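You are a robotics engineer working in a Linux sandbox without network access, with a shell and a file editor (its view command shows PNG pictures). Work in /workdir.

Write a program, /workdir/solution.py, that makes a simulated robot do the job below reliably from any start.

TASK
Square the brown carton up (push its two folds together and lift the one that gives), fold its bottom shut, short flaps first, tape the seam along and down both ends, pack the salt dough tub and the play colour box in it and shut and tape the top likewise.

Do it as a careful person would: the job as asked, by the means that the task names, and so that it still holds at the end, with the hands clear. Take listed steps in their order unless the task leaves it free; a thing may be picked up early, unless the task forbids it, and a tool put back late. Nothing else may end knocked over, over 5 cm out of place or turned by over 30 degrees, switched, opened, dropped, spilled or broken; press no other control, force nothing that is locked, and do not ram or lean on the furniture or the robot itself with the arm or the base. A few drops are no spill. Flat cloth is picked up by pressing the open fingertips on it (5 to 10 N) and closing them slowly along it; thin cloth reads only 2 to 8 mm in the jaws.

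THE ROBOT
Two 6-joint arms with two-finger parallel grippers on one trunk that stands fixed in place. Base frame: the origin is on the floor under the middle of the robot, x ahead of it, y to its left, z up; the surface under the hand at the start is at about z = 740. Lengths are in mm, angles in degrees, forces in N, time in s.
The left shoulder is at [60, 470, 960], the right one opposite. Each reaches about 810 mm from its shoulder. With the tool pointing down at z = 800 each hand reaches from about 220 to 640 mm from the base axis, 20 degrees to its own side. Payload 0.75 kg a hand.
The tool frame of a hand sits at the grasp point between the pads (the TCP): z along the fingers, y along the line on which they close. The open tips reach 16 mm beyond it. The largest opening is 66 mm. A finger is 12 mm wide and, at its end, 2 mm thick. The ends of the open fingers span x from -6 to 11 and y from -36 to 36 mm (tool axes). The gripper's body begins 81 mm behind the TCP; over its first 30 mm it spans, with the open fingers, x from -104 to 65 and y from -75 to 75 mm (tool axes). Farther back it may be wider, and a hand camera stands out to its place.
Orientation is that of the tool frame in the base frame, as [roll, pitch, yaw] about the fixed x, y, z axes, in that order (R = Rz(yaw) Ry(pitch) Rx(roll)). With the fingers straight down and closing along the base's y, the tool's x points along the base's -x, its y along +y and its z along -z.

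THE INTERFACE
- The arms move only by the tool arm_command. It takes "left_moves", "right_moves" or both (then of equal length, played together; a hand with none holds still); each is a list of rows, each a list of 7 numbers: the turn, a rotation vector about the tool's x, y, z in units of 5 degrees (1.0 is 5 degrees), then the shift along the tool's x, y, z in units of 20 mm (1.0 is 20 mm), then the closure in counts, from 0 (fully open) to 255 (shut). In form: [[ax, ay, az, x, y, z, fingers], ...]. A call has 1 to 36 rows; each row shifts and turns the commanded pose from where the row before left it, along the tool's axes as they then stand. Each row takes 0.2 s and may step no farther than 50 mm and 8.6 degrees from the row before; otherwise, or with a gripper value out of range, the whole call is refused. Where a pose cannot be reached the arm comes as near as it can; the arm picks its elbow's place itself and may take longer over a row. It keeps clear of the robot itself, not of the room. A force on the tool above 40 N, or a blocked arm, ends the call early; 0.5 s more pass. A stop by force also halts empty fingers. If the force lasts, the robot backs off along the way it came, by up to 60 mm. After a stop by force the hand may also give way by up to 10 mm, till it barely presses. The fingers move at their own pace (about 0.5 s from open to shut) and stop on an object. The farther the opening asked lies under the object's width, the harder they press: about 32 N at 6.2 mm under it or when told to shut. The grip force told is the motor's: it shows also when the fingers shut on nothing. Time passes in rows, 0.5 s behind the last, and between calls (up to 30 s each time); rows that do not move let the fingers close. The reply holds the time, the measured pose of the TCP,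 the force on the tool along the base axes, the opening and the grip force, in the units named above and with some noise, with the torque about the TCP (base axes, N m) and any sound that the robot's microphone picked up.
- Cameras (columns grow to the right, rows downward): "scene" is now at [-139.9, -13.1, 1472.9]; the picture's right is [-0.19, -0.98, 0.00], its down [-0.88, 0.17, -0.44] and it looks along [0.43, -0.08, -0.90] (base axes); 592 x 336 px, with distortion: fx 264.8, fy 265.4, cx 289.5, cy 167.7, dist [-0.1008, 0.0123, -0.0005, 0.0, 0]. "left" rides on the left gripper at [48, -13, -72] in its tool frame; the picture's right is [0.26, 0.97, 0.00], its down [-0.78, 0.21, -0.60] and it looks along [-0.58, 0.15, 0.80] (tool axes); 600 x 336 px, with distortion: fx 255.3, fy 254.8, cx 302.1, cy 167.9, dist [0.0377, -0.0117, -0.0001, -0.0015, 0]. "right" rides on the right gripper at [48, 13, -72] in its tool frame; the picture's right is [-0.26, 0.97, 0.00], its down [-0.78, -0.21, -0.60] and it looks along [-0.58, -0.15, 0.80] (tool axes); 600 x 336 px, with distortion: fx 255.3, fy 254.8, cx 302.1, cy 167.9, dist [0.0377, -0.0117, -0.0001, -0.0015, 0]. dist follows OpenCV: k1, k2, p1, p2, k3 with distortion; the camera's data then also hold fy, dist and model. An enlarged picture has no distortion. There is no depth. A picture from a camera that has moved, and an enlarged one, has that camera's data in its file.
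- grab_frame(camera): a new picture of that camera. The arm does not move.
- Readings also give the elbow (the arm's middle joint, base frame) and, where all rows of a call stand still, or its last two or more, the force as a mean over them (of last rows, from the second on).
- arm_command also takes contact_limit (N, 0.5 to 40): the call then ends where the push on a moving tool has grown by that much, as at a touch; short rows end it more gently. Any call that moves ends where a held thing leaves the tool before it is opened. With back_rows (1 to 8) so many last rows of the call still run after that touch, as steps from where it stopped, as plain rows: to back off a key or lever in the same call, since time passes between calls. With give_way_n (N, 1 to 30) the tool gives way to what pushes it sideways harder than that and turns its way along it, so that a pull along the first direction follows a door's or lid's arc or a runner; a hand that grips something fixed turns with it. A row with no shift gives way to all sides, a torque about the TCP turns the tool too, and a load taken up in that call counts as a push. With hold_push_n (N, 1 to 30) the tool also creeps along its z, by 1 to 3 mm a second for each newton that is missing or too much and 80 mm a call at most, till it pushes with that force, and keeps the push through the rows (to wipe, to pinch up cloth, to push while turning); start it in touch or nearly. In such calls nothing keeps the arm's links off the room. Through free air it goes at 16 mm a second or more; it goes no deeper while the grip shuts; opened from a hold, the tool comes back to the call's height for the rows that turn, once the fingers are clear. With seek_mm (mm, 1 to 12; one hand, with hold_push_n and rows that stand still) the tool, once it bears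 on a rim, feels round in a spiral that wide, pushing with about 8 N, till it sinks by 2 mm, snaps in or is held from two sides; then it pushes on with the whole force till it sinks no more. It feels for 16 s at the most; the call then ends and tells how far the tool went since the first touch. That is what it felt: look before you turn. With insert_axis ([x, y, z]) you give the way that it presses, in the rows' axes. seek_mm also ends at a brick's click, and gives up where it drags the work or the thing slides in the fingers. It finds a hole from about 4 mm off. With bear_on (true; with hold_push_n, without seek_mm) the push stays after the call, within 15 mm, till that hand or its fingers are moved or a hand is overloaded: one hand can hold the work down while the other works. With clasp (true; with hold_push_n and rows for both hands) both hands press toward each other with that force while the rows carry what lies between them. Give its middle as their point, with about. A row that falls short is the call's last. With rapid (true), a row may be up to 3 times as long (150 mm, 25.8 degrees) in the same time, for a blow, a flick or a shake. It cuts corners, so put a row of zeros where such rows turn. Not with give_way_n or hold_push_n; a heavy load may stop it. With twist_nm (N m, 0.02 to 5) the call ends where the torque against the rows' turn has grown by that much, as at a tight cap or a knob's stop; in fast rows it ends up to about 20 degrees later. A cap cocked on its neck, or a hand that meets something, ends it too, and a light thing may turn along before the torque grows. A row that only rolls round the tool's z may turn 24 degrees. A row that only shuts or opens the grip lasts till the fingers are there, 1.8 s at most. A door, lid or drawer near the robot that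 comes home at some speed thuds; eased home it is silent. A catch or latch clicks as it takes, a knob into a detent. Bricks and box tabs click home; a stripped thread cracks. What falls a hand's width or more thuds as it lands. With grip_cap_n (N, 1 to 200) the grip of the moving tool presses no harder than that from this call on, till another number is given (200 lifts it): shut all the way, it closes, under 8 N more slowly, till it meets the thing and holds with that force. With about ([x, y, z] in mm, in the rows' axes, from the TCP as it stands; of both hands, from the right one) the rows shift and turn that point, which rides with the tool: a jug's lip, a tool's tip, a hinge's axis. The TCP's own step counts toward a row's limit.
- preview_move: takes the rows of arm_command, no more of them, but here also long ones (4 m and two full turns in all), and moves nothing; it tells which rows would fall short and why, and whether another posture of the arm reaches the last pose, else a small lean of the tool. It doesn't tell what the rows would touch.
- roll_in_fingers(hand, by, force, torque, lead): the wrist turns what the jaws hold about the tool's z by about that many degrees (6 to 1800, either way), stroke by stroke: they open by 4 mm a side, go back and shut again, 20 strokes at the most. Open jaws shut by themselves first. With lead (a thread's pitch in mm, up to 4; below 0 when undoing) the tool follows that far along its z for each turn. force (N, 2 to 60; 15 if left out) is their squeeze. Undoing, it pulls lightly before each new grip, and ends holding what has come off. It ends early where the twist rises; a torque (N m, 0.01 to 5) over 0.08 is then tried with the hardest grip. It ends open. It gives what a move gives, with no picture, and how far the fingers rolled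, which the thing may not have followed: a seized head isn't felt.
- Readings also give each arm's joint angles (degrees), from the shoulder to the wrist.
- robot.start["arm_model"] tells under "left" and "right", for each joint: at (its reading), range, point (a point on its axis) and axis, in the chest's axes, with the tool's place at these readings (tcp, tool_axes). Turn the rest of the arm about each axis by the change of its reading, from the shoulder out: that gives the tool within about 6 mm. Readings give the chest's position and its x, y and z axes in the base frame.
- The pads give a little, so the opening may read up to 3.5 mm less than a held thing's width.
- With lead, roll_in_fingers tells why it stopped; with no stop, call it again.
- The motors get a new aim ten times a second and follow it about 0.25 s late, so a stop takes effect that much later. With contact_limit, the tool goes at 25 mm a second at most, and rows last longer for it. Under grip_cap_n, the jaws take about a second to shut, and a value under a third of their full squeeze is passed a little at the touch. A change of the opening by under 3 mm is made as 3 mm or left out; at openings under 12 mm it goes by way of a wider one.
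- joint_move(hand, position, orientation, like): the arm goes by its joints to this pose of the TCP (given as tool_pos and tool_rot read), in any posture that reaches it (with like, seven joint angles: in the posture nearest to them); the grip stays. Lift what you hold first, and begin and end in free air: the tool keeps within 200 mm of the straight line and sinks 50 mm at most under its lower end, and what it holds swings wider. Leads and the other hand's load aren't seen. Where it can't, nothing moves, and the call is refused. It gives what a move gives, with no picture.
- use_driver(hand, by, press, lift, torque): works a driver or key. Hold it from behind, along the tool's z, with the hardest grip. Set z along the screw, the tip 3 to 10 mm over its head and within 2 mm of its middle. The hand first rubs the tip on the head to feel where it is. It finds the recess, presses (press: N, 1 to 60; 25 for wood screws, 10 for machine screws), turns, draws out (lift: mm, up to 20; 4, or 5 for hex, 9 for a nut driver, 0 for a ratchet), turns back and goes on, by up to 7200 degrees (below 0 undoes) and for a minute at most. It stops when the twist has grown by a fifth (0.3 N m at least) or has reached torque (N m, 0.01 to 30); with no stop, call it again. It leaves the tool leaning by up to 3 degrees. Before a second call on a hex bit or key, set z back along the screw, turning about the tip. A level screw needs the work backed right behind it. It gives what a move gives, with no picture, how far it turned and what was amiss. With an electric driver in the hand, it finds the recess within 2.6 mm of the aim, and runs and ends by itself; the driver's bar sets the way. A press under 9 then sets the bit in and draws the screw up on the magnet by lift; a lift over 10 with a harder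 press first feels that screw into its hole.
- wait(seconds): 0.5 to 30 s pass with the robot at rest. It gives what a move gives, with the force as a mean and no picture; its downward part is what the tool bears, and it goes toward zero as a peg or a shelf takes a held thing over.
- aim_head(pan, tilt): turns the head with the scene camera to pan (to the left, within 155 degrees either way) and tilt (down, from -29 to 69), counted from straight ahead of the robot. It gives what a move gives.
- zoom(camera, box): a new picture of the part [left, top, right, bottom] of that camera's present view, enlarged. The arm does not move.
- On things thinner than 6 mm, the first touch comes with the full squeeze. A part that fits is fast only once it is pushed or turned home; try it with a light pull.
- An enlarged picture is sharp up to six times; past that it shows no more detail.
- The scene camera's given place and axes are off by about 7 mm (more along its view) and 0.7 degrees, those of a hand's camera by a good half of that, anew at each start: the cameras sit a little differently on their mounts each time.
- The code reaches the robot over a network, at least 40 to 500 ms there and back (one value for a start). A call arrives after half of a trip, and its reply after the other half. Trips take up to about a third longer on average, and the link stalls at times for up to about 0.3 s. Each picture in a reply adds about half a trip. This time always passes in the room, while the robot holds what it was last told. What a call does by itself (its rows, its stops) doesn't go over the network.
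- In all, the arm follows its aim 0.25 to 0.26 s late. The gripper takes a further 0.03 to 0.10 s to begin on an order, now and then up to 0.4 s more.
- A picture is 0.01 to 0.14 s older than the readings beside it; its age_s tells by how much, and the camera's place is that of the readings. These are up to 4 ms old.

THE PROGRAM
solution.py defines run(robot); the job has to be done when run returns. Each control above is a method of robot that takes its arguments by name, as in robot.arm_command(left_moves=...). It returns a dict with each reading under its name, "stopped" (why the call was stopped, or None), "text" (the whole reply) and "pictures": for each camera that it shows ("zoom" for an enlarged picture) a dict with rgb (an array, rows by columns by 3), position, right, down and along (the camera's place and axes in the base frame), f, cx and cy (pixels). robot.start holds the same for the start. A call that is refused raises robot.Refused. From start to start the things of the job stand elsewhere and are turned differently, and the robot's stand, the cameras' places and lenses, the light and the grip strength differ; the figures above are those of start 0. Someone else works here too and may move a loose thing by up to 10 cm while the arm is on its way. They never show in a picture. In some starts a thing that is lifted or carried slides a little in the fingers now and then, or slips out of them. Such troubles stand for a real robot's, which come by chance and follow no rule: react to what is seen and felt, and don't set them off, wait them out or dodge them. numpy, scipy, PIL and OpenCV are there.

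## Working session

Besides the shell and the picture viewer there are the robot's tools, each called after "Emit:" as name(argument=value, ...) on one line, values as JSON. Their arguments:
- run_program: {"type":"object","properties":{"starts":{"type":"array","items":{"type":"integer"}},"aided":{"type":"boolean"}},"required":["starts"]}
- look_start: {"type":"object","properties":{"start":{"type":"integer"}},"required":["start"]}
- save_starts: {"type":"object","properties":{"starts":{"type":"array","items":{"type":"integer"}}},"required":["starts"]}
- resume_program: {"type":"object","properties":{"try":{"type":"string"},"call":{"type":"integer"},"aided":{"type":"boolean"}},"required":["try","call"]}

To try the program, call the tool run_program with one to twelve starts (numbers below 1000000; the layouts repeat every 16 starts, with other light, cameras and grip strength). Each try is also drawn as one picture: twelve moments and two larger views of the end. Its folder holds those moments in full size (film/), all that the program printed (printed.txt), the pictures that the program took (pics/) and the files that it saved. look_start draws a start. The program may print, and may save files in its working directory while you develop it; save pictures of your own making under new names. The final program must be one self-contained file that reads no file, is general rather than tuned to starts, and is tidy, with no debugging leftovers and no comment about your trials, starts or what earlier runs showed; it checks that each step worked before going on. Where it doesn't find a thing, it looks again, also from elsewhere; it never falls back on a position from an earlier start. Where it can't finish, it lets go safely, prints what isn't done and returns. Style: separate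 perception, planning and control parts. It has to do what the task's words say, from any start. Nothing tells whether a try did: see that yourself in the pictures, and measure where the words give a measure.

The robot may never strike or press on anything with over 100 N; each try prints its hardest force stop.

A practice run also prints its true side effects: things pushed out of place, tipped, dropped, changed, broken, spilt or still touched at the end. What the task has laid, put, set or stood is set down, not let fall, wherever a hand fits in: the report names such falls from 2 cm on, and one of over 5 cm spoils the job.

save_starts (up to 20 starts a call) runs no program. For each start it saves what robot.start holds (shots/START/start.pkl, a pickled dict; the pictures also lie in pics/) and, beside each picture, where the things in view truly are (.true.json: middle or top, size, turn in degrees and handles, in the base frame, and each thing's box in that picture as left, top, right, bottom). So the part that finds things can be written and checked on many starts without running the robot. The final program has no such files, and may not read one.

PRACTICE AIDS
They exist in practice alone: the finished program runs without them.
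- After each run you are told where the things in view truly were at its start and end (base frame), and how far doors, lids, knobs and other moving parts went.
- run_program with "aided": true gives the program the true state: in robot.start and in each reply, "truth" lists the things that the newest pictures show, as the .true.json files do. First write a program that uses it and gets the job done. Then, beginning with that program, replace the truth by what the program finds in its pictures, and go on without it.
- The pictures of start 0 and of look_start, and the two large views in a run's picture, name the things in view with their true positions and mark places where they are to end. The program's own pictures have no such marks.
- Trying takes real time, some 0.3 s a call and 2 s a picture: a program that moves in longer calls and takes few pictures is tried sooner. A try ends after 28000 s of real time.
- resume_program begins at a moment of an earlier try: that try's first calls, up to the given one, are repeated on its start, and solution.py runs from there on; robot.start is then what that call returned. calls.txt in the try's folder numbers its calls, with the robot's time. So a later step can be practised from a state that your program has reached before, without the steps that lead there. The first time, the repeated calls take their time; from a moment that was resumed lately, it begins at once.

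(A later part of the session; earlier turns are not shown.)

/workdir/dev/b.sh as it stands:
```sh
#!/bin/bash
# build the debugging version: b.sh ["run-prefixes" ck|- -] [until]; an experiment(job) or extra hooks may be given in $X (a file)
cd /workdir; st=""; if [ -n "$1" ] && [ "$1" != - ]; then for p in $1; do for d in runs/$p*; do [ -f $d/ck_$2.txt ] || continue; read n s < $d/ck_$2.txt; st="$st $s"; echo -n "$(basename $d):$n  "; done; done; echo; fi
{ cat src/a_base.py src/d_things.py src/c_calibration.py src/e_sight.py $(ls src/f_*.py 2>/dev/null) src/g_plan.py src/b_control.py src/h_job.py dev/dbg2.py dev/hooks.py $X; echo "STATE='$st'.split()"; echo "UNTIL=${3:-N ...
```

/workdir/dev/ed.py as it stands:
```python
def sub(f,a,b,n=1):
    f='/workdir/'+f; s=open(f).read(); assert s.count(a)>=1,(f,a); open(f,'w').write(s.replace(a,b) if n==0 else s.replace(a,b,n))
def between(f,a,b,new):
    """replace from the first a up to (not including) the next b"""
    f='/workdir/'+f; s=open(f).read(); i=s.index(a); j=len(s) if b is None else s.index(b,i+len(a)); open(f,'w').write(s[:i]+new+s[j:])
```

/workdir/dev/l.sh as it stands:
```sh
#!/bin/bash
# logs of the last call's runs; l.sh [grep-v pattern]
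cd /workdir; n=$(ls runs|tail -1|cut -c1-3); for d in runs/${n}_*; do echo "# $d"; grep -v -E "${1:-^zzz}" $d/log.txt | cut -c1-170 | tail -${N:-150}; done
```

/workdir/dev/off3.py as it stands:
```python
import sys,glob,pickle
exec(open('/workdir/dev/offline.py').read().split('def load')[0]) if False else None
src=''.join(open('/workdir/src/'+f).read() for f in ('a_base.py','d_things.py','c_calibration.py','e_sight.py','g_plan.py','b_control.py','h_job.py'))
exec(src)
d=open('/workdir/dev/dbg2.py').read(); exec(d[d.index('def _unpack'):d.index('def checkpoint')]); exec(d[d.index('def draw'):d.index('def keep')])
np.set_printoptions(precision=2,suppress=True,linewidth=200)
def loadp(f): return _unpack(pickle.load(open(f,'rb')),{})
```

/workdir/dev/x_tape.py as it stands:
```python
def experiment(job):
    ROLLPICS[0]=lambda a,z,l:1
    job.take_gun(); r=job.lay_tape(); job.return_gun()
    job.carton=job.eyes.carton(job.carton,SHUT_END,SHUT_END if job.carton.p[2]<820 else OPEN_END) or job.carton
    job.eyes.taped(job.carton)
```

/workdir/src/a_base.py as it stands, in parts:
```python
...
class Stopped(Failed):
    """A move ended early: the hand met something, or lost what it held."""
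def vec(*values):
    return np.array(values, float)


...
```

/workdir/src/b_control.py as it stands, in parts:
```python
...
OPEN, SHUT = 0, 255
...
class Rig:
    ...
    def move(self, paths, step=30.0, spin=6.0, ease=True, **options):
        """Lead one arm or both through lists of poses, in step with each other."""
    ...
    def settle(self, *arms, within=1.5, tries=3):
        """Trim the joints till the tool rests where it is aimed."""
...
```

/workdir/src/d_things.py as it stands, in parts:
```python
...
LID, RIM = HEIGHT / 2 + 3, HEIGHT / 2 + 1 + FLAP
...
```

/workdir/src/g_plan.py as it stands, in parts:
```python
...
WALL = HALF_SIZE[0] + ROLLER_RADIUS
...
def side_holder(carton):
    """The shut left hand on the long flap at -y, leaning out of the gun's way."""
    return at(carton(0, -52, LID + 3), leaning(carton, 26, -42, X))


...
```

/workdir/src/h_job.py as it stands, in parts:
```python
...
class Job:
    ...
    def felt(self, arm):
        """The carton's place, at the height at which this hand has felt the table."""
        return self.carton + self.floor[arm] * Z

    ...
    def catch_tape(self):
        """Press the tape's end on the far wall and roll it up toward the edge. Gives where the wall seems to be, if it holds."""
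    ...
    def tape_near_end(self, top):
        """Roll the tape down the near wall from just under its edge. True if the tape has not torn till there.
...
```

```bash
cd /workdir
python3 - <<'E'
import sys; sys.path.insert(0,'dev')
from ed import *
between('src/h_job.py','    def catch_tape(self):','    def tape_near_end','''    def catch_tape(self):
        """Press the tape's end on the far wall and roll it up toward the edge.

        Gives where the wall seems to be under a light and under a firm push, which the gun yields to."""
        rig, roll = self.rig, self.roll
        for lean, force in ((-18, 7), (-24, 8), (-18, 10)):
            roll(-WALL - 15, -5, lean, step=10)
            rig.settle(self.right)
            light = roll(-WALL, -5, lean, 4)[0]
            firm = min(roll(light, -2, lean, force)[0], -WALL + 8)
            rig.heard = ''
            firm = roll(firm, 30, -18, force)[0]
            if 'rip' in rig.heard.split('snap')[-1]:
                rig.heard = ''
                return light, firm
            roll(-WALL - 15, 30, -18)
        raise Stopped('the tape does not catch on the wall')

    def tape_far_edge(self, light, firm):
        """Roll the tape up the far wall and over its edge. Gives the height at which the roller seems to run on top."""
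        roll, onto = self.roll, light + 30
        edge = next((height for height in range(41, 80, 4) if roll(firm - 2, height, -18, 6)[0] > firm + 4), 80)
        roll(light + 4, edge + 10, -12, 3)
        for height in range(edge + 12, 100, 5):
            if roll(onto, height, -4, 1)[0] > onto - 9:
                break
        top = roll(onto, max(edge - 2, LID + 4), 2, 0.5, 4)[2]
        top = roll(onto, top, 8, 1, 12)[2]
        if not LID - 9 < top < LID + 28:
            raise Stopped('the roller does not get on top')
        return top

    def roll_on_top(self, along, top, lean, force):
        """Roll on along the seam, and see that the roller is still on it. Gives where it seems to be."""
        place = self.roll(along, top, lean, 2, force)
        if abs(place[1]) > 22 or abs(place[2] - top) > 14:
            raise Stopped('the roller has left the seam')
        return place

    def make_way(self):
        """Take the left hand off the seam, and hold the carton down beside it."""
        rig, left, carton = self.rig, self.left, self.carton
        holder, left.push = side_holder(self.felt(left)), np.zeros(3)
        rig.move({left: left.aim + carton.R @ vec(20, -10, 45)})
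        left.closure = SHUT
        rig.move({left: [holder + carton.R @ vec(35, -30, 40), holder + 12 * Z]})
        rig.settle(left)
        for force in (8, 22):
            left.push = -force * Z
            rig.move({left: holder}, step=5)

    def tape_seam(self, top):
        """Roll the tape along the seam to the near edge. Gives the height at which the roller seems to run there."""
        for along in (-55, -30):
            top = self.roll_on_top(along, top, 8, 12)[2]
        self.make_way()
        for along, lean, force in ((10, 8, 12), (50, 14, 12), (80, 26, 11), (84, 44, 7), (88, 58, 7)):
            top = self.roll_on_top(along, top, lean, force)[2]
        place = self.roll(102, top, 58, 2, 8)
        top = max(place[2], top - 8)
        if place[0] < 104:
            self.roll(min(210 - place[0], 118), top, 58, 2, 7)
        return top

''')
between('src/h_job.py','        wall = self.catch_tape()','        for along, height, lean in ((WALL + 8','''        whole = self.tape_near_end(self.tape_seam(self.tape_far_edge(*self.catch_tape())))
''')
E
X="dev/x_full.py dev/x_tape.py" dev/b.sh "129_start7" 7
```

```text
129_start7:284  
```

Emit:
resume_program(try="129_start7", call=284, aided=true)

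```text
start 7: the program ran to its end; ended at 568 s after 72 calls; force stops 0; side effects: none; picture: runs/131_start7/film.png
truly, at the start (base frame, mm): salt dough tub middle [358.0, 201.0, 771.0], turned 104.0 degrees; brown carton inside top [447.0, -22.0, 813.0], turned -114.0 degrees; play colour box middle [471.0, 241.0, 765.0], turned -55.0 degrees; brown carton back bottom flap middle [352.0, -132.0, 751.0], turned to 0.0 degrees (shut 90.0, open 0.0); brown carton back wall middle [428.0, -166.0, 751.0], turned to 178.0 degrees (shut 90.0, open 0.0); brown carton front bottom flap middle [409.0, -5.0, 742.0], turned to 0.0 degrees (shut 90.0, open 0.0); brown carton left bottom flap middle [425.0, 21.0, 748.0], turned to 0.0 degrees (shut 90.0, open 0.0); brown carton back top flap middle [505.0, -201.0, 751.0], turned to 0.0 degrees (shut 90.0, open 0.0); brown carton left wall middle [498.0, -11.0, 748.0], turned to 2.0 degrees (shut 90.0, open 0.0); brown carton front top flap middle [562.0, -73.0, 742.0], turned to 0.0 degrees (shut 90.0, open 0.0); brown carton left top flap middle [571.0, -44.0, 748.0], turned to 0.0 degrees (shut 90.0, open 0.0); red tape gun middle [527.0, -363.0, 769.0], turned 17.0 degrees; noodle die middle [378.0, 450.0, 747.0], turned 90.0 degrees; carton leaflet middle [729.0, 11.0, 873.0], turned -78.0 degrees
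truly, at the end (base frame, mm): brown carton middle [317.0, -161.0, 859.0], turned -44.0 degrees; salt dough tub middle [348.0, 323.0, 771.0], turned 124.0 degrees; brown carton inside top [366.0, -109.0, 901.0], turned -44.0 degrees; play colour box middle [467.0, 312.0, 765.0], turned -44.0 degrees; brown carton right bottom flap middle [417.0, -156.0, 903.0], turned to 90.4 degrees (shut 90.0, open 0.0); brown carton front bottom flap middle [341.0, -135.0, 907.0], turned to 90.3 degrees (shut 90.0, open 0.0); noodle die middle [378.0, 450.0, 747.0], turned 90.0 degrees; brown carton right wall middle [441.0, -181.0, 859.0], turned to 87.9 degrees (shut 90.0, open 0.0); pin cap middle [473.0, 450.0, 749.0], turned 90.0 degrees; red tape gun middle [523.0, -360.0, 769.0], turned 21.0 degrees; star die middle [388.0, 540.0, 747.0], turned 90.0 degrees; brown carton right top flap middle [441.0, -181.0, 779.0], turned to -0.0 degrees (shut 90.0, open 0.0); brown carton front top flap middle [317.0, -160.0, 775.0], turned to 0.8 degrees (shut 90.0, open 0.0); brown carton back bottom flap middle [395.0, -86.0, 907.0], turned to 90.3 degrees (shut 90.0, open 0.0); brown carton left bottom flap middle [320.0, -66.0, 903.0], turned to 90.0 degrees (shut 90.0, open 0.0); lever knob middle [483.0, 540.0, 757.0], turned 90.0 degrees
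truly, parts that move: brown carton back bottom flap turns from 90 (shut) to 0 (open) degrees: 0 at the start, 0 to 90.4 on the way, 90.3 at the end; brown carton back wall turns from 90 (shut) to 0 (open) degrees: 178 at the start, 92.1 to 178 on the way, 92.1 at the end; brown carton front bottom flap turns from 90 (shut) to 0 (open) degrees: 0 at the start, 0 to 90.4 on the way, 90.3 at the end; brown carton left bottom flap turns from 90 (shut) to 0 (open) degrees: 0 at the start, 0 to 90 on the way, 90 at the end; brown carton back top flap turns from 90 (shut) to 0 (open) degrees: 0 at the start, 0 to 0 on the way, 0 at the end; brown carton left wall turns from 90 (shut) to 0 (open) degrees: 2 at the start, 2 to 87.9 on the way, 87.9 at the end; brown carton front top flap turns from 90 (shut) to 0 (open) degrees: 0 at the start, 0 to 2 on the way, 0.8 at the end; brown carton left top flap turns from 90 (shut) to 0 (open) degrees: 0 at the start, 0 to 0 on the way, 0 at the end
```

```bash
cd /workdir && N=70 dev/l.sh '^   ! '
```

```text
# runs/131_start7
   285 see gun S [ 523.9 -368.    14.3]  err [-3.1 -5.  -2.7]
   287 see gun H [ 527.6 -368.1   15.6]  err [ 0.6 -5.1 -1.4]
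   held tip[-50. -18.  -5.] beta 46 play -0 twist -0
   G true tip[-40. -18.  -0.] beta 46 play 0 twist 2 op 21.8 q [  8.  -3.  95.   0.  89. -38.]
299 aim[-190 70 0 0 0] est[-191 1 69] F[4 -9] M0.06/0.06 dq[0 0 0] | true[-195 1 75] lean -0 side -1 box[8 -3 -2] 136 b46
300 aim[-130 -5 -18 0 0] est[-133 2 -8] F[0 -1] M-0.12/-0.05 dq[-1 0 0] | true[-137 7 0] lean -19 side -2 box[8 -3 -2] 136 b45
303 aim[-116 -5 -18 4 0] est[-111 -0 -5] F[-11 -4] M-0.36/-0.78 dq[0 0 2] rip | true[-118 1 2] lean -19 side -1 box[8 -3 -2] 136 b46
304 aim[-111 -2 -18 7 0] est[-104 -0 -1] F[-12 -4] M-0.77/-1.33 dq[-1 0 3] | true[-118 -8 1] lean -17 side 0 box[8 -3 -2] 136 b47
305 aim[-108 30 -18 7 0] est[-99 1 30] F[-7 -10] M-0.89/-1.33 dq[-1 0 3] rip | true[-117 -4 30] lean -16 side -0 box[8 -3 -2] 136 b47
306 aim[-101 41 -18 6 0] est[-99 1 41] F[-6 -10] M-1.01/-1.15 dq[-1 0 3] rip | true[-116 -3 41] lean -15 side -0 box[8 -3 -2] 136 b47
307 aim[-101 45 -18 6 0] est[-98 1 44] F[-7 -10] M-0.92/-1.15 dq[-1 0 2] | true[-117 -9 43] lean -15 side 1 box[8 -3 -2] 136 b48
308 aim[-101 49 -18 6 0] est[-96 -1 52] F[-6 -7] M-0.74/-1.15 dq[-1 0 3] rip | true[-115 8 52] lean -15 side -2 box[8 -3 -2] 136 b45
309 aim[-101 53 -18 6 0] est[-89 -3 60] F[-4 -7] M-0.42/-1.14 dq[0 0 3] | true[-109 -6 59] lean -15 side 0 box[8 -3 -2] 136 b47
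310 aim[-107 63 -12 3 0] est[-93 -3 66] F[-4 -6] M0.10/-0.59 dq[1 0 2] | true[-101 -12 71] lean -13 side 1 box[8 -3 -2] 136 b48
311 aim[-81 65 -4 1 0] est[-73 0 66] F[-5 1] M0.13/-0.17 dq[0 0 1] | true[-81 -4 71] lean -4 side 1 box[8 -3 -2] 136 b47
312 aim[-81 55 2 0 4] est[-76 -0 57] F[-3 3] M0.22/0.08 dq[1 0 0] | true[-84 -5 62] lean 2 side 1 box[8 -3 -2] 136 b47
313 aim[-81 57 8 1 12] est[-75 1 57] F[-2 5] M0.13/-0.02 dq[0 0 1] rip | true[-81 -3 61] lean 8 side 1 box[8 -3 -2] 136 b47
314 aim[-55 57 8 2 12] est[-49 0 57] F[-2 6] M-0.01/-0.23 dq[0 -1 1] rip | true[-55 -3 61] lean 8 side 1 box[8 -3 -2] 136 b47
315 aim[-30 57 8 2 12] est[-25 2 56] F[-2 4] M-0.02/-0.22 dq[0 -1 1] rip | true[-30 -0 61] lean 7 side 1 box[8 -3 -2] 136 b47
323 aim[10 56 8 2 12] est[17 0 56] F[-2 2] M-0.07/-0.23 dq[0 0 2] rip | true[11 -3 61] lean 7 side 1 box[10 -3 -2] 136 b47
324 aim[50 56 14 2 12] est[59 -1 56] F[-3 1] M-0.07/-0.43 dq[0 0 2] rip, | true[53 -1 62] lean 13 side 1 box[10 -3 -2] 136 b47
325 aim[80 56 26 2 11] est[89 -2 57] F[-6 0] M-0.32/-0.80 dq[0 -1 2] rip | true[85 -2 61] lean 24 side 2 box[10 -3 -2] 136 b47
326 aim[84 57 44 2 7] est[95 -2 57] F[-8 -2] M-0.16/-0.85 dq[0 -1 2] rip | true[89 -1 62] lean 43 side 2 box[10 -3 -2] 136 b47
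327 aim[88 57 58 2 7] est[97 -3 57] F[-10 -0] M-0.50/-1.02 dq[0 0 2] | true[93 -0 61] lean 57 side 2 box[10 -3 -2] 136 b47
328 aim[102 57 58 2 8] est[120 4 42] F[-11 -5] M0.25/-1.15 dq[1 -1 3] | true[117 5 44] lean 55 side 2 box[10 -3 -2] 136 b47
329 aim[116 51 60 1 0] est[124 2 48] F[-12 -5] M0.55/0.19 dq[1 -1 1] | true[122 4 49] lean 58 side 1 box[10 -3 -2] 136 b47
330 aim[120 42 60 0 0] est[124 2 41] F[-13 -5] M0.22/0.33 dq[1 0 1] | true[123 5 41] lean 58 side 1 box[10 -3 -2] 136 b47
334 aim[114 44 60 -3 0] est[114 1 43] F[18 -5] M0.68/0.71 dq[0 0 0] | true[115 4 41] lean 59 side 1 box[10 -3 -2] 136 b47
335 aim[112 50 60 -6 0] est[107 -1 50] F[6 -9] M1.07/1.09 dq[0 0 -1] rip | true[113 3 41] lean 57 side 0 box[10 -3 -2] 136 b47
336 aim[105 54 60 -6 0] est[104 0 55] F[19 -4] M0.90/1.09 dq[0 0 -1] | true[114 2 41] lean 55 side 1 box[10 -3 -2] 136 b47
337 aim[104 27 60 -6 0] est[103 1 28] F[7 -1] M1.11/1.10 dq[0 0 -1] rip | true[116 3 13] lean 54 side 1 box[8 -3 -2] 136 b47
338 aim[104 7 60 -6 0] est[102 0 8] F[7 0] M1.06/1.09 dq[0 0 -1] rip | true[115 1 -7] lean 54 side 1 box[8 -3 -2] 136 b48
339 aim[124 10 58 0 0] est[124 1 11] F[-12 -4] M0.39/0.32 dq[0 0 0] | true[137 2 -3] lean 51 side 1 box[8 -3 -2] 136 b47
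340 aim[150 25 48 0 0] est[149 -1 25] F[3 -10] M0.25/0.30 dq[0 0 0] | true[164 0 15] lean 42 side 1 box[8 -3 -2] 136 b47
341 aim[160 90 30 0 0] est[159 -1 90] F[4 -6] M0.22/0.23 dq[0 0 0] snap | true[164 2 89] lean 27 side 0 box[8 -3 -2] 136 b47
   344 lay_tape True [(160, 90)]
   held tip[-54. -18.  -5.] beta 51 play -0 twist -0
   G true tip[-45. -18.   0.] beta 49 play 0 twist -3 op 21.8 q [  8.  -3.  94.   0.  89. -38.]
   355 fit carton [ 366.3 -116.5  137.7    3.1] ('true', array([ 366.8, -109.4,  859. ,  136. ]))
   356 taped True
   T taped [ 367 -109  859  136]  t90
DONE 567.1
```

```bash
cd /workdir && cat dev/tails.py | head -30; python3 dev/tails.py runs/131_start7/*_taped.pkl; X="dev/x_full.py dev/x_tape.py" dev/b.sh "129_start7 129_start8" 13
```

```text
# rectified near end wall + top of each *_taped.pkl given
exec(open('/workdir/dev/off3.py').read())
import sys
out=[]
for f in sys.argv[1:]:
    v,t,a,T,r=loadp(f); c=a[0]
    if c.p[2]<800 and abs(heading(c)-90)<20: continue
    rows=[]
    for s in np.arange(-110,205,1/1.5):
        P=np.array([c(s,b,LID) if s<103.5 else c(103.5,b,LID-(s-103.5)) for b in np.arange(75,-75,-1/1.5)])
        rows.append(v.project(P))
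    m=np.array(rows,np.float32); img=cv2.remap(v.rgb[:,:,::-1].copy(),m[...,0],m[...,1],cv2.INTER_LINEAR).astype(float)
    k=int(213.5*1.5); img[k:]*=1.9; img=np.clip((img-60)*1.5+40,0,255).astype(np.uint8)[:,::-1].copy()
    cv2.putText(img,f.split('start')[1][:-10]+' '+str(r),(2,14),0,.5,(0,255,255),1); out.append(img)
while len(out)>6 and len(out)%6: out.append(out[0]*0)
cv2.imwrite('/workdir/view/m.png',np.vstack([np.hstack(out[i:i+6]) for i in range(0,len(out),6)]))
129_start7:647  129_start8:742  
```

View /workdir/view/m.png

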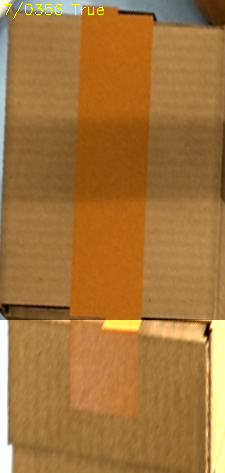

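Emit:
resume_program(try="129_start7", call=647, aided=true)

```text
start 7: the program ran to its end; ended at 1057 s after 42 calls; force stops 0; side effects: parcel left is still touched; parcel gun is still touched; picture: runs/132_start7/film.png
truly, at the start (base frame, mm): salt dough tub middle [358.0, 201.0, 771.0], turned 104.0 degrees; brown carton inside top [447.0, -22.0, 813.0], turned -114.0 degrees; play colour box middle [471.0, 241.0, 765.0], turned -55.0 degrees; brown carton back bottom flap middle [352.0, -132.0, 751.0], turned to 0.0 degrees (shut 90.0, open 0.0); brown carton back wall middle [428.0, -166.0, 751.0], turned to 178.0 degrees (shut 90.0, open 0.0); brown carton front bottom flap middle [409.0, -5.0, 742.0], turned to 0.0 degrees (shut 90.0, open 0.0); brown carton left bottom flap middle [425.0, 21.0, 748.0], turned to 0.0 degrees (shut 90.0, open 0.0); brown carton back top flap middle [505.0, -201.0, 751.0], turned to 0.0 degrees (shut 90.0, open 0.0); brown carton left wall middle [498.0, -11.0, 748.0], turned to 2.0 degrees (shut 90.0, open 0.0); brown carton front top flap middle [562.0, -73.0, 742.0], turned to 0.0 degrees (shut 90.0, open 0.0); brown carton left top flap middle [571.0, -44.0, 748.0], turned to 0.0 degrees (shut 90.0, open 0.0); red tape gun middle [527.0, -363.0, 769.0], turned 17.0 degrees; noodle die middle [378.0, 450.0, 747.0], turned 90.0 degrees; carton leaflet middle [729.0, 11.0, 873.0], turned -78.0 degrees
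truly, at the end (base frame, mm): brown carton middle [467.0, -81.0, 790.0], turned -67.0 degrees; play colour box middle [416.0, -113.0, 769.0], turned 25.0 degrees; brown carton left wall middle [361.0, -18.0, 790.0], turned to 88.1 degrees (shut 90.0, open 0.0); brown carton left top flap middle [368.0, -30.0, 867.0], turned to 23.5 degrees (shut 90.0, open 0.0); red tape gun middle [524.0, -273.0, 940.0], turned 177.0 degrees; brown carton left bottom flap middle [376.0, -50.0, 746.0], turned to 89.6 degrees (shut 90.0, open 0.0); brown carton back wall middle [337.0, -141.0, 790.0], turned to 91.9 degrees (shut 90.0, open 0.0); brown carton back top flap middle [338.0, -141.0, 874.0], turned to 1.3 degrees (shut 90.0, open 0.0); brown carton back bottom flap middle [369.0, -127.0, 742.0], turned to 89.8 degrees (shut 90.0, open 0.0); brown carton front bottom flap middle [434.0, -95.0, 742.0], turned to 89.8 degrees (shut 90.0, open 0.0); brown carton front top flap middle [468.0, -80.0, 874.0], turned to -1.1 degrees (shut 90.0, open 0.0); brown carton right top flap middle [427.0, -173.0, 843.0], turned to 75.9 degrees (shut 90.0, open 0.0); brown carton right bottom flap middle [427.0, -172.0, 746.0], turned to 89.7 degrees (shut 90.0, open 0.0); brown carton right wall middle [442.0, -205.0, 790.0], turned to 88.1 degrees (shut 90.0, open 0.0); carton leaflet middle [729.0, 11.0, 873.0], turned -78.0 degrees
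truly, parts that move: brown carton back bottom flap turns from 90 (shut) to 0 (open) degrees: 0 at the start, 0 to 90.4 on the way, 89.8 at the end; brown carton back wall turns from 90 (shut) to 0 (open) degrees: 178 at the start, 91.9 to 178 on the way, 91.9 at the end; brown carton front bottom flap turns from 90 (shut) to 0 (open) degrees: 0 at the start, 0 to 90.4 on the way, 89.8 at the end; brown carton left bottom flap turns from 90 (shut) to 0 (open) degrees: 0 at the start, 0 to 90.1 on the way, 89.6 at the end; brown carton back top flap turns from 90 (shut) to 0 (open) degrees: 0 at the start, 0 to 1.4 on the way, 1.3 at the end; brown carton left wall turns from 90 (shut) to 0 (open) degrees: 2 at the start, 2 to 88.1 on the way, 88.1 at the end; brown carton front top flap turns from 90 (shut) to 0 (open) degrees: 0 at the start, -1.2 to 3.4 on the way, -1.1 at the end; brown carton left top flap turns from 90 (shut) to 0 (open) degrees: 0 at the start, 0 to 43.9 on the way, 23.5 at the end
```

```bash
cd /workdir && N=48 dev/l.sh '^   ! '
```

```text
# runs/132_start7
   648 see gun S [ 522.9 -364.6   18.8]  err [-3.1 -5.6 -2.2]
   650 see gun H [ 526.5 -364.3   19.8]  err [ 0.5 -5.3 -1.2]
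   held tip[-45. -18.  -5.] beta 48 play -0 twist -0
   G true tip[-36. -18.   3.] beta 46 play -0 twist -2 op 21.8 q [  8.  -2.  94.   0.  89. -37.]
665 aim[-190 70 0 0 0] est[-188 -1 65] F[1 -1] M0.11/0.06 dq[1 0 -1] | true[-153 33 72] lean -1 side -3 box[-31 -46 -3] 131 b45
666 aim[-130 -5 -18 0 0] est[-136 4 -12] F[-2 -0] M-0.35/-0.04 dq[0 0 -1] | true[-118 27 -5] lean -18 side -4 box[-18 -45 -3] 128 b47
670 aim[-116 -5 -18 4 0] est[-115 -2 -1] F[-14 -4] M-1.17/-0.76 dq[0 0 1] | true[-120 34 -4] lean -12 side -5 box[-16 -45 -3] 128 b44
671 aim[-115 -2 -18 7 0] est[-111 -2 1] F[-14 -7] M-1.40/-1.29 dq[-1 0 2] | true[-119 26 -5] lean -11 side -5 box[-16 -43 -3] 127 b45
672 aim[-111 30 -18 7 0] est[-100 -1 32] F[-7 -11] M-1.35/-1.29 dq[0 0 2] | true[-119 26 23] lean -8 side -7 box[-15 -41 -3] 125 b43
673 aim[-130 30 -18 0 0] est[-119 -3 36] F[6 -6] M-0.05/-0.05 dq[0 0 0] | true[-122 38 35] lean -13 side -10 box[-15 -40 -3] 125 b40
674 aim[-130 -5 -24 0 0] est[-121 -5 1] F[6 -2] M-0.22/-0.08 dq[0 0 0] | true[-121 32 -1] lean -19 side -10 box[-15 -40 -3] 125 b41
678 aim[-116 -5 -24 4 0] est[-122 2 -6] F[-13 -6] M-0.91/-0.75 dq[-1 0 1] | true[-121 40 -6] lean -20 side -10 box[-15 -40 -3] 125 b41
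679 aim[-122 -2 -24 8 0] est[-116 1 -0] F[1 -5] M-1.00/-1.41 dq[0 0 3] | true[-119 33 -6] lean -19 side -10 box[-16 -41 -3] 125 b42
680 aim[-116 30 -18 8 0] est[-108 3 28] F[-12 -7] M-1.05/-1.46 dq[0 0 2] | true[-121 32 20] lean -11 side -10 box[-14 -39 -3] 123 b41
681 aim[-130 30 -18 0 0] est[-130 1 32] F[7 -5] M-0.10/-0.04 dq[0 0 0] | true[-122 33 32] lean -15 side -10 box[-18 -38 -3] 124 b41
682 aim[-130 -5 -18 0 0] est[-130 -0 -3] F[0 0] M0.13/-0.04 dq[0 0 0] | true[-122 37 -2] lean -15 side -11 box[-18 -38 -3] 124 b40
685 aim[-116 -5 -18 4 0] est[-121 2 -6] F[-13 -5] M-0.98/-0.76 dq[-1 0 1] | true[-122 35 -9] lean -13 side -11 box[-16 -39 -3] 123 b41
686 aim[-121 -2 -18 10 0] est[-103 0 -0] F[0 -5] M-0.93/-1.81 dq[-1 0 4] | true[-118 28 -7] lean -9 side -15 box[-15 -32 -3] 119 b37
687 aim[-108 30 -18 10 0] est[-84 4 27] F[-6 -12] M-0.88/-1.80 dq[0 1 3] | true[-124 35 20] lean -1 side -21 box[-14 -25 -3] 113 b30
688 aim[-130 30 -18 0 0] est[-131 -0 32] F[6 -6] M-0.00/-0.04 dq[0 0 0] | true[-134 23 35] lean -9 side -21 box[-16 -25 -3] 113 b33
CRASH Stopped('the tape does not catch on the wall') [('experiment', 2265), ('g', 2225), ('lay_tape', 1920), ('catch_tape', 1847)]
   T crash [ 401 -109  790  113] ltf=24 rtf=76 t90
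```

View /workdir/runs/132_start7/film.png

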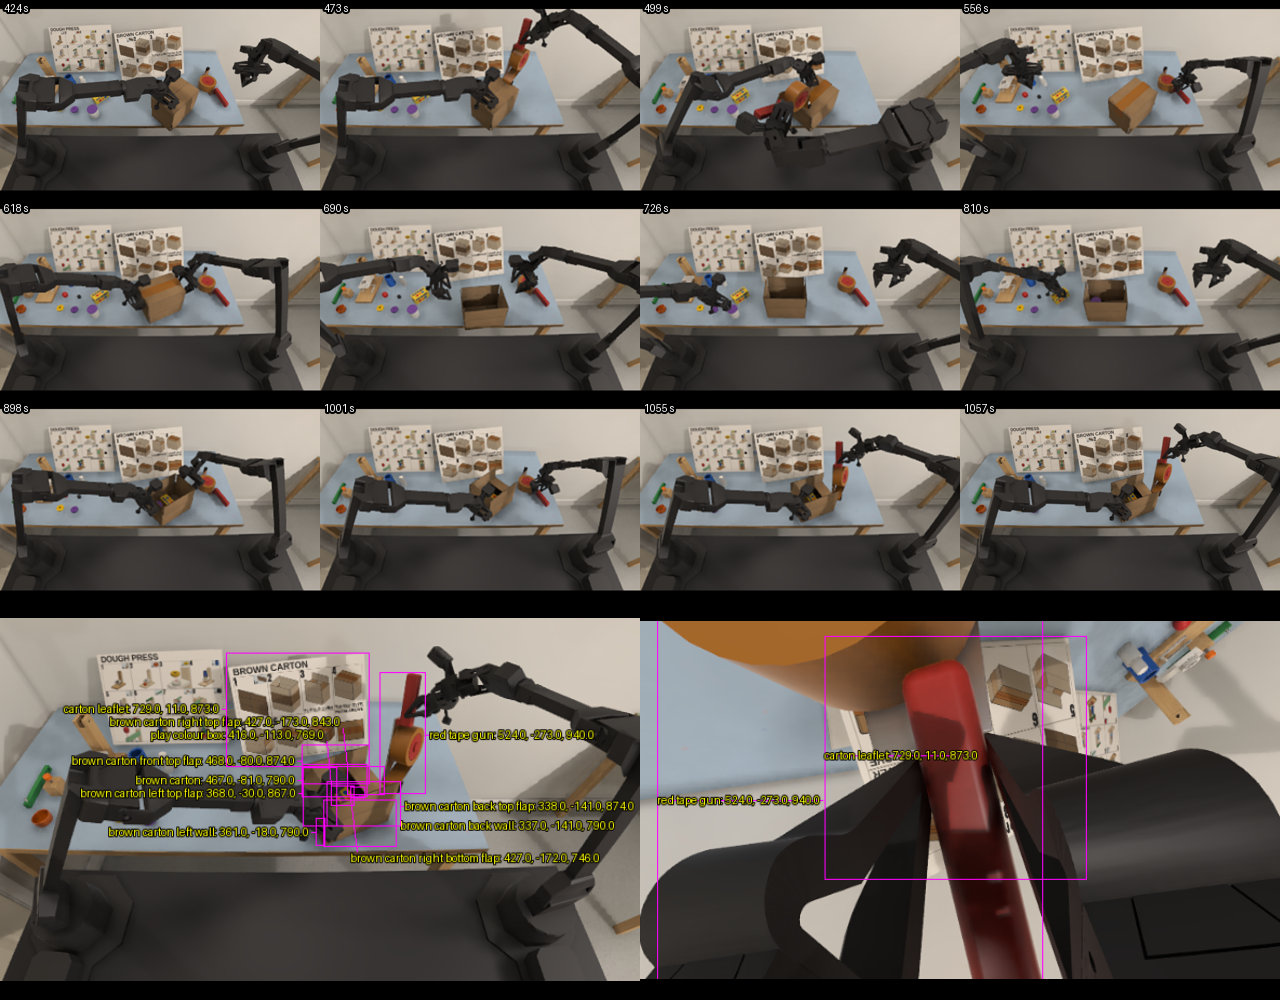

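```bash
cd /workdir && ls runs/132_start7 | head; sed -n '640,652p' runs/129_start7/calls.txt | cut -c1-150; echo; sed -n '640,652p' runs/132_start7/calls.txt | cut -c1-150; grep "== ck" runs/129_start7/log.txt; diff <(cut -c1-60 runs/129_start7/calls.txt | head -647) <(cut -c1-60 runs/132_start7/calls.txt | head -647) | head -10
```

```text
0648_gun.png
0650_gun.png
0664_held.png
0689_crash.png
calls.txt
film
film.png
log.txt
pics
printed.txt
640 977.3 s arm_command
641 978.4 s arm_command
642 979.4 s arm_command
643 980.7 s arm_command
644 981.7 s arm_command
645 983.0 s arm_command
646 988.6 s arm_command
647 989.8 s wait
648 990.0 s zoom
649 990.5 s zoom
650 996.8 s arm_command
651 997.0 s grab_frame
652 998.3 s arm_command

640 978.1 s arm_command
641 979.2 s arm_command
642 980.2 s arm_command
643 981.5 s arm_command
644 982.5 s arm_command
645 983.8 s arm_command
646 989.4 s arm_command
647 990.6 s wait
648 990.7 s zoom
649 997.1 s arm_command
650 997.2 s grab_frame
651 998.6 s arm_command
652 1000.1 s arm_command
== ck 1 call 43 t=66
== ck 2 call 58 t=74
== ck 3 call 92 t=120
== ck 4 call 109 t=145
== ck 5 call 201 t=283
== ck 6 call 213 t=310
== ck 7 call 284 t=425
== ck 8 call 359 t=568
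== ck 9 call 438 t=684
== ck 10 call 492 t=761
== ck 11 call 544 t=839
== ck 12 call 602 t=924
== ck 13 call 647 t=990
== ck 14 call 802 t=1289
334,647c334,647
< 334 510.7 s arm_command
< 335 511.7 s arm_command
< 336 512.8 s arm_command
< 337 513.8 s arm_command
< 338 515.5 s arm_command
< 339 517.0 s arm_command
< 340 518.4 s arm_command
< 341 520.5 s arm_command
< 342 524.7 s arm_command
```

```bash
cd /workdir
python3 dev/rec.py 129_start7 255 284 lrfo | cut -c1-150; python3 dev/rec.py 129_start8 226 242 lrfo | cut -c1-150
```

```text
255 fold_short_flaps:1658 B366,-109,859,135 L56,-51,54 e-1,1,3 F11,-4,2 o49 R-72,-15,153 e1,0,2 F-2,-1,-4 o0 bw92 lbf84 lw88 rw88
256 fold_short_flaps:1658 B366,-109,859,135 L56,-51,54 e-1,1,2 F-2,0,6 o50 R-72,-15,153 e1,0,2 F0,-1,-4 o0 bw92 lbf85 lw88 rw88
257 attempt:1724 B366,-109,859,135 L56,-51,53 e-1,1,2 F-3,-1,7 o50 R-72,-15,153 e1,0,2 F-1,-1,-3 o0 bw92 lbf86 lw88 rw88
258 fold_long_flaps:1673 B366,-111,859,134 L59,-51,53 e0,1,1 F-2,-2,6 o36 R-71,-18,154 e1,-1,3 F0,-2,-2 o0 lbf87
259 fold_long_flaps:1674 B366,-110,859,134 L58,-50,52 e0,1,0 F-1,-1,6 o36 R21,102,161 e1,1,0 F0,-8,2 o0 lbf88
260 fold_long_flaps:1675 B366,-110,859,134 L58,-50,52 e0,1,0 F-2,-1,6 o36 R22,98,103 e2,1,0 F-1,-1,4 o0 
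261 fold_long_flaps:1676 B366,-110,859,134 L59,-50,52 e0,1,0 F0,-1,5 o36 R19,96,103 e-1,-1,0 F0,6,-1 o0 
262 fold_long_flaps:1681 B366,-108,859,135 L57,-50,52 e0,1,0 F0,-1,5 o37 R18,79,109 e-2,0,0 F1,8,-3 o0 bw93 fbf3 lw87 rw87
263 fold_long_flaps:1681 B366,-108,859,136 L56,-51,52 e0,1,0 F2,-7,4 o36 R18,63,107 e-4,0,-1 F-1,14,1 o0 bw93 fbf16 lw87 rw87
264 fold_long_flaps:1681 B367,-108,859,136 L57,-50,52 e0,1,0 F5,-8,5 o36 R19,51,102 e-4,0,0 F-2,6,6 o0 bw93 fbf30 lw87 rw87
265 fold_long_flaps:1681 B367,-108,859,136 L57,-49,52 e0,2,0 F2,-5,5 o36 R18,38,93 e-5,-1,0 F-2,1,9 o0 bw93 fbf46 lw87 rw87
266 fold_long_flaps:1681 B366,-109,859,136 L57,-50,52 e1,3,0 F1,-4,5 o36 R18,29,81 e-5,-1,0 F-1,0,8 o0 bw93 fbf61 lw87 rw87
267 fold_long_flaps:1681 B365,-110,859,136 L58,-49,52 e1,5,0 F3,-2,5 o36 R18,24,68 e-5,-2,0 F-1,-2,8 o0 bw92 fbf76 ftf3 lw88 rw88
268 fold_long_flaps:1681 B364,-113,859,135 L60,-51,51 e1,5,-1 F4,-1,5 o36 R18,21,55 e-5,-1,-1 F-2,0,10 o0 ftf4
269 fold_long_flaps:1684 B364,-112,859,135 L59,-51,51 e1,4,-1 F2,-1,6 o36 R17,21,55 e-6,-2,-1 F-4,-3,16 o0 ftf3
270 fold_long_flaps:1686 B364,-112,859,136 L59,-54,50 e1,2,-2 F5,-2,5 o50 R18,21,55 e-5,-1,-1 F-4,-3,14 o0 ftf4
271 fold_long_flaps:1688 B364,-112,859,136 L58,-50,104 e0,3,0 F1,-1,-6 o66 R18,22,55 e-5,-1,-1 F-2,-3,16 o0 bw92 ftf4 lw88 rw88
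272 fold_long_flaps:1692 B364,-112,859,136 L59,-37,105 e1,7,0 F12,-6,-2 o66 R18,22,55 e-5,-1,-1 F-3,0,15 o0 bw92 ftf4 lw88 rw88
273 fold_long_flaps:1692 B364,-112,859,136 L59,-25,103 e2,5,-1 F13,-11,-1 o66 R18,22,55 e-5,-1,-2 F-3,4,14 o0 bbf10 bw92 ftf4 lw88 rw88
274 fold_long_flaps:1692 B363,-112,859,136 L58,-15,100 e2,3,2 F13,-11,3 o66 R18,21,55 e-5,-1,-2 F-3,4,14 o0 bbf23 bw92 ftf4 lw88 rw88
275 fold_long_flaps:1692 B363,-112,859,136 L59,-1,91 e2,9,1 F8,-8,6 o66 R18,21,55 e-5,-1,-2 F-3,4,15 o0 bbf42 bw92 ftf4 lw88 rw88
276 fold_long_flaps:1692 B364,-112,859,136 L60,10,78 e2,13,0 F-5,0,10 o66 R19,21,55 e-5,-1,-1 F-2,1,13 o0 bbf61 bw92 ftf4 lw88 rw88
277 fold_long_flaps:1692 B364,-111,859,136 L61,13,63 e4,14,-4 F-5,2,9 o65 R18,21,55 e-5,-2,-1 F-2,-1,13 o0 bbf80 bw92 ftf3 lw88 rw88
278 fold_long_flaps:1692 B364,-111,859,136 L61,13,54 e4,14,-3 F-4,4,14 o65 R18,21,55 e-5,-2,-2 F-2,-4,14 o0 bw92 ftf3 lw88 rw88
279 fold_long_flaps:1693 B364,-111,859,136 L61,13,54 e4,14,-3 F-1,3,15 o65 R18,21,54 e-5,-2,-2 F-1,0,11 o0 bw92 ftf3 lw88 rw88
280 fold_long_flaps:1695 B365,-111,859,136 L62,13,55 e4,13,-2 F-1,3,16 o65 R12,46,95 e-2,2,-1 F0,-6,-3 o0 bw92 ftf3 lw88 rw88
281 fold_long_flaps:1696 B365,-110,859,136 L61,13,54 e4,13,-3 F-2,4,22 o65 R11,47,95 e-2,2,-1 F0,-5,-2 o0 bw92 lw88 rw88
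282 rest:1376 B365,-110,859,136 L61,13,54 e4,13,-3 F-2,4,23 o65 R11,47,95 e-2,2,-1 F-1,-7,-2 o0 bw92 lw88 rw88
283 rest:1377 B365,-110,859,136 L61,13,54 e4,12,-3 F-2,2,22 o65 R-177,233,132 e-1,0,1 F3,6,-2 o0 bw92 lw88 rw88
284  B365,-110,859,136 L61,13,54 e4,12,-3 F-2,2,22 o65 R-177,233,132 e-1,0,1 F3,5,-3 o0 bw92 lw88 rw88
226 fold_long_flaps:1681 B364,-119,859,138 L58,-60,48 e-1,5,0 F7,-4,1 o36 R23,13,52 e-5,-2,-1 F-3,-1,9 o0 ftf3
227 fold_long_flaps:1684 B364,-119,859,138 L58,-60,48 e-1,5,0 F5,-2,1 o36 R23,12,52 e-5,-2,-1 F-3,-1,13 o0 ftf3
228 fold_long_flaps:1686 B363,-118,859,139 L55,-63,48 e-1,3,0 F9,-4,1 o50 R22,12,52 e-5,-2,-1 F-3,-2,14 o0 bw92 ftf3 lw88 rw88
229 fold_long_flaps:1688 B363,-119,859,139 L56,-61,103 e-2,3,3 F-1,0,-5 o65 R23,12,52 e-5,-2,-1 F-2,-1,14 o0 bw92 ftf3 lw88 rw88
230 fold_long_flaps:1692 B363,-119,859,139 L58,-49,105 e0,6,3 F11,-5,-2 o65 R23,12,52 e-5,-1,-1 F-3,0,13 o0 bw92 ftf3 lw88 rw88
231 fold_long_flaps:1692 B362,-119,859,139 L59,-36,103 e1,6,2 F11,-11,-2 o66 R22,12,52 e-4,-1,-1 F-2,2,12 o0 bbf10 bw92 ftf4 lw88 rw88
232 fold_long_flaps:1692 B362,-119,859,139 L58,-28,99 e-1,1,4 F10,-12,3 o66 R22,12,52 e-4,-1,-1 F-2,4,13 o0 bbf19 bw92 ftf4 lw88 rw88
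233 fold_long_flaps:1692 B362,-119,859,139 L57,-16,90 e-2,4,5 F8,-10,5 o66 R23,12,52 e-4,-1,-1 F-3,0,13 o0 bbf36 bw92 ftf4 lw88 rw88
234 fold_long_flaps:1692 B362,-119,859,139 L58,-12,76 e-1,3,1 F-2,-3,9 o66 R23,12,52 e-4,-1,-1 F-3,-4,14 o0 bbf53 bw92 ftf4 lw88 rw88
235 fold_long_flaps:1692 B362,-119,859,139 L59,-5,63 e0,8,0 F-4,1,9 o65 R23,12,52 e-4,-1,-1 F-2,-1,12 o0 bbf73 bw92 ftf4 lw88 rw88
236 fold_long_flaps:1692 B362,-118,859,139 L59,-4,52 e0,8,-2 F-3,3,11 o65 R22,12,52 e-4,-1,-1 F-3,-4,12 o0 bw92 ftf4 lw88 rw88
237 fold_long_flaps:1693 B362,-119,859,139 L60,-5,51 e0,8,-2 F-3,3,15 o65 R23,12,52 e-4,-1,-1 F-4,-3,12 o0 bw92 ftf4 lw88 rw88
238 fold_long_flaps:1695 B362,-119,859,139 L60,-4,51 e0,9,-2 F-2,2,16 o65 R17,35,92 e-1,2,-1 F0,-4,-2 o0 bw92 ftf4 lw88 rw88
239 fold_long_flaps:1696 B362,-119,859,139 L60,-4,51 e0,9,-2 F-6,3,21 o65 R17,35,92 e-1,2,-1 F-1,-4,-4 o0 bw92 ftf4 lw88 rw88
240 rest:1376 B362,-119,859,139 L60,-4,51 e0,9,-2 F-4,3,22 o65 R15,34,92 e-3,1,-1 F-2,-8,-1 o0 bw92 ftf4 lw88 rw88
241 rest:1377 B362,-119,859,139 L60,-5,51 e0,8,-2 F-2,2,21 o65 R-161,234,132 e0,1,1 F3,3,-4 o0 bw92 ftf4 lw88 rw88
242  B362,-119,859,139 L60,-5,51 e0,9,-2 F-1,2,20 o65 R-161,234,132 e-1,1,1 F2,3,-3 o0 bw92 ftf4 lw88 rw88
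```

```bash
cd /workdir && cat dev/offline.py dev/off3.py; cat dev/test_find.py | head -30; ls runs/129_start9 runs/129_start9/pics | head -80 | tr '\n' ' '
```

```text
import pickle,sys,time,glob,os
for f in ('a_base','d_things','c_calibration','e_sight','g_plan'): exec(open(f'/workdir/src/{f}.py').read())
np.set_printoptions(precision=1,suppress=True,linewidth=220)
DS=sorted(glob.glob('/workdir/runs/07[12]_*'),key=lambda d:int(d.split('start')[1]))
def load(d,name='cal'):
    out=pickle.load(open(d+'/views.pkl','rb')); extra,T=pickle.load(open(d+'/extra.pkl','rb')); c=Calibration(); c.values=np.load(d+f'/{name}.npy')
    V={'full':[],'scene':[],'left':[],'right':[]}
    for n,rd,pic,tr in out+[('scene',None,p,None) for p in extra.values()]:
        v=View(pic); v.pose=c.camera('scene' if n=='full' else n,v.pose,None if rd is None else inverse(n,Pose(rd[0],rd[1]),rd[2])); V[n].append(v)
    return V,T,c
def flat_truth(T):
    if 'brown carton' in T: t=T['brown carton']; return vec(*t['centre'][:2],t['yaw']+90)
    t=T['brown carton inside']; a=t['yaw']+90; return vec(*(vec(*t['top'][:2])+42*vec(cosd(a),sind(a))),a)
def draw(v,solids,img=None,col=(0,255,0)):
    img=v.rgb[:,:,::-1].copy() if img is None else img
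    for s in solids: cv2.polylines(img,[cv2.convexHull((v.project(s)*16).round().astype(np.int32))],True,col,1,cv2.LINE_AA,4)
    return img
def sheet(imgs,cols,scale=1,out='/workdir/view/m.png'):
    imgs=[cv2.resize(i,(int(600*scale),int(336*scale)),interpolation=cv2.INTER_AREA) for i in imgs]
    while len(imgs)%cols: imgs.append(imgs[0]*0)
    cv2.imwrite(out,np.vstack([np.hstack(imgs[i:i+cols]) for i in range(0,len(imgs),cols)]))
import sys,glob,pickle
exec(open('/workdir/dev/offline.py').read().split('def load')[0]) if False else None
src=''.join(open('/workdir/src/'+f).read() for f in ('a_base.py','d_things.py','c_calibration.py','e_sight.py','g_plan.py','b_control.py','h_job.py'))
exec(src)
d=open('/workdir/dev/dbg2.py').read(); exec(d[d.index('def _unpack'):d.index('def checkpoint')]); exec(d[d.index('def draw'):d.index('def keep')])
np.set_printoptions(precision=2,suppress=True,linewidth=200)
def loadp(f): return _unpack(pickle.load(open(f,'rb')),{})
exec(open('/workdir/dev/offline.py').read())
imgs=[];maps=[]
for d in DS:
    V,T,c=load(d); full=V['full'][0]; tab=table_tint(V['scene'][:4]); s=d[-7:]; t0=time.time(); own=[]; places={}
    inside=lambda P,th:[v for v in V['scene'] if all(((u>0)&(u<v.size)).all() for u in [v.project(np.vstack(placed(P,th.marks)))])]
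    for th,n in ((TUB,'salt dough tub'),(BOX,'play colour box'),(GUN,'red tape gun'),(FLAT_CARTON,None)):
        tr=flat_truth(T) if n is None else vec(*T[n]['centre'][:2],T[n]['yaw']) if n in T else None
        zs=inside(upright(*tr),th) if tr is not None else []
        P,ok=locate(th,min(zs,key=lambda v:v.focal[0]) if zs else full,tab)
        if P is None: s+=' NONE'; continue
        zs=inside(P,th)
        if zs:
            v=max(zs,key=lambda v:v.focal[0]); P,ok=locate(th,v,tab,P); s+=' '+'NO'*(not ok)
        own+=placed(P,th.body); places[th]=P
        if tr is not None: e=vec(*P.p[:2],heading(P))-tr; e[2]=wrap(e[2],th.symmetry) if th.symmetry else 0; s+=f' {e}'
    M=TableMap([full]+V['scene'][:4],tab,own); room=Room(M,places); S=Stations(Room(M,{}),places[GUN]); print(s,'edge',M.edge,'back',room.back(-250,100),S.squaring.p[:2],S.taping.p[0],S.packing.p[0])
    pickle.dump((M.__dict__,{t.name:(p.p,p.R) for t,p in places.items()}),open(d+'/map.pkl','wb'))
    m=np.dstack([(room.distance>0)*200]*3).astype(np.uint8); m[((M.back_line-100)/4).astype(int).clip(0,174),np.arange(350)]=(0,0,255)
    for th in (TUB,BOX):
        r=Room(M,{t:p for t,p in places.items() if t is not th and t is not FLAT_CARTON})
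        if parking_margin(r,S,th,places[th])<=2: places[th]=spots(Room(M,{t:p for t,p in places.items() if t is not th}),S,th,places[th])[0]
        u=M.cells(rim(placed(places[th],th.body))); m[u[:,0],u[:,1]]=(255,0,255) if th is TUB else (0,255,255); print('      ',places[th].p[:2],round(parking_margin(r,S,th,places[th])),end='')
    for P in sliding_route(Room(M,{t:p for t,p in places.items() if t is not FLAT_CARTON}),places[FLAT_CARTON],S.squaring)[::3]+[S.squaring]: u=M.cells(rim(placed(P,FLAT_CARTON.body))); m[u[:,0],u[:,1]]=(0,160,0)
    print(); maps.append(m[::-1,::-1])
b=np.vstack([np.hstack(maps[i:i+4]) for i in range(0,16,4)])
cv2.imwrite('/workdir/view/m.png',b)
runs/129_start9: 0045_carton.png 0047_gun.png 0049_tub.png 0051_box.png 0059_tub.png 0061_tub.png 0074_tub.png 0075_box.png 0077_box.png 0095_box.png 0097_box.png 0110_box.png 0111_backoff.png 0115_box.png 0116_backoff.png 0120_box.png 0121_backoff.png 0125_box.png 0126_backoff.png 0130_box.png 0131_crash.png calls.txt ck_1.txt ck_2.txt film film.png log.txt pics printed.txt rec.pkl solution.py  runs/129_start9/pics: 000_left.json 000_left.png 000_right.json 000_right.png 000_scene.json 000_scene.png 005_zoom.json 005_zoom.png 006_zoom.json 006_zoom.png 007_zoom.json 007_zoom.png 008_zoom.json 008_zoom.png 010_left.json 010_left.png 013_left.json 013_left.png 015_left.json 015_left.png 018_left.json 018_left.png 020_left.json 020_left.png 023_left.json 023_left.png 025_left.json 025_left.png 027_left.json 027_left.png 031_right.json 031_right.png 033_right.json 033_right.png 036_right.json 036_right.png 038_right.json 038_right.png 040_right.json 040_right.png 043_right.json 043_right.png 045_right.json 045_right.png 048_right.json 048_right.png 
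```

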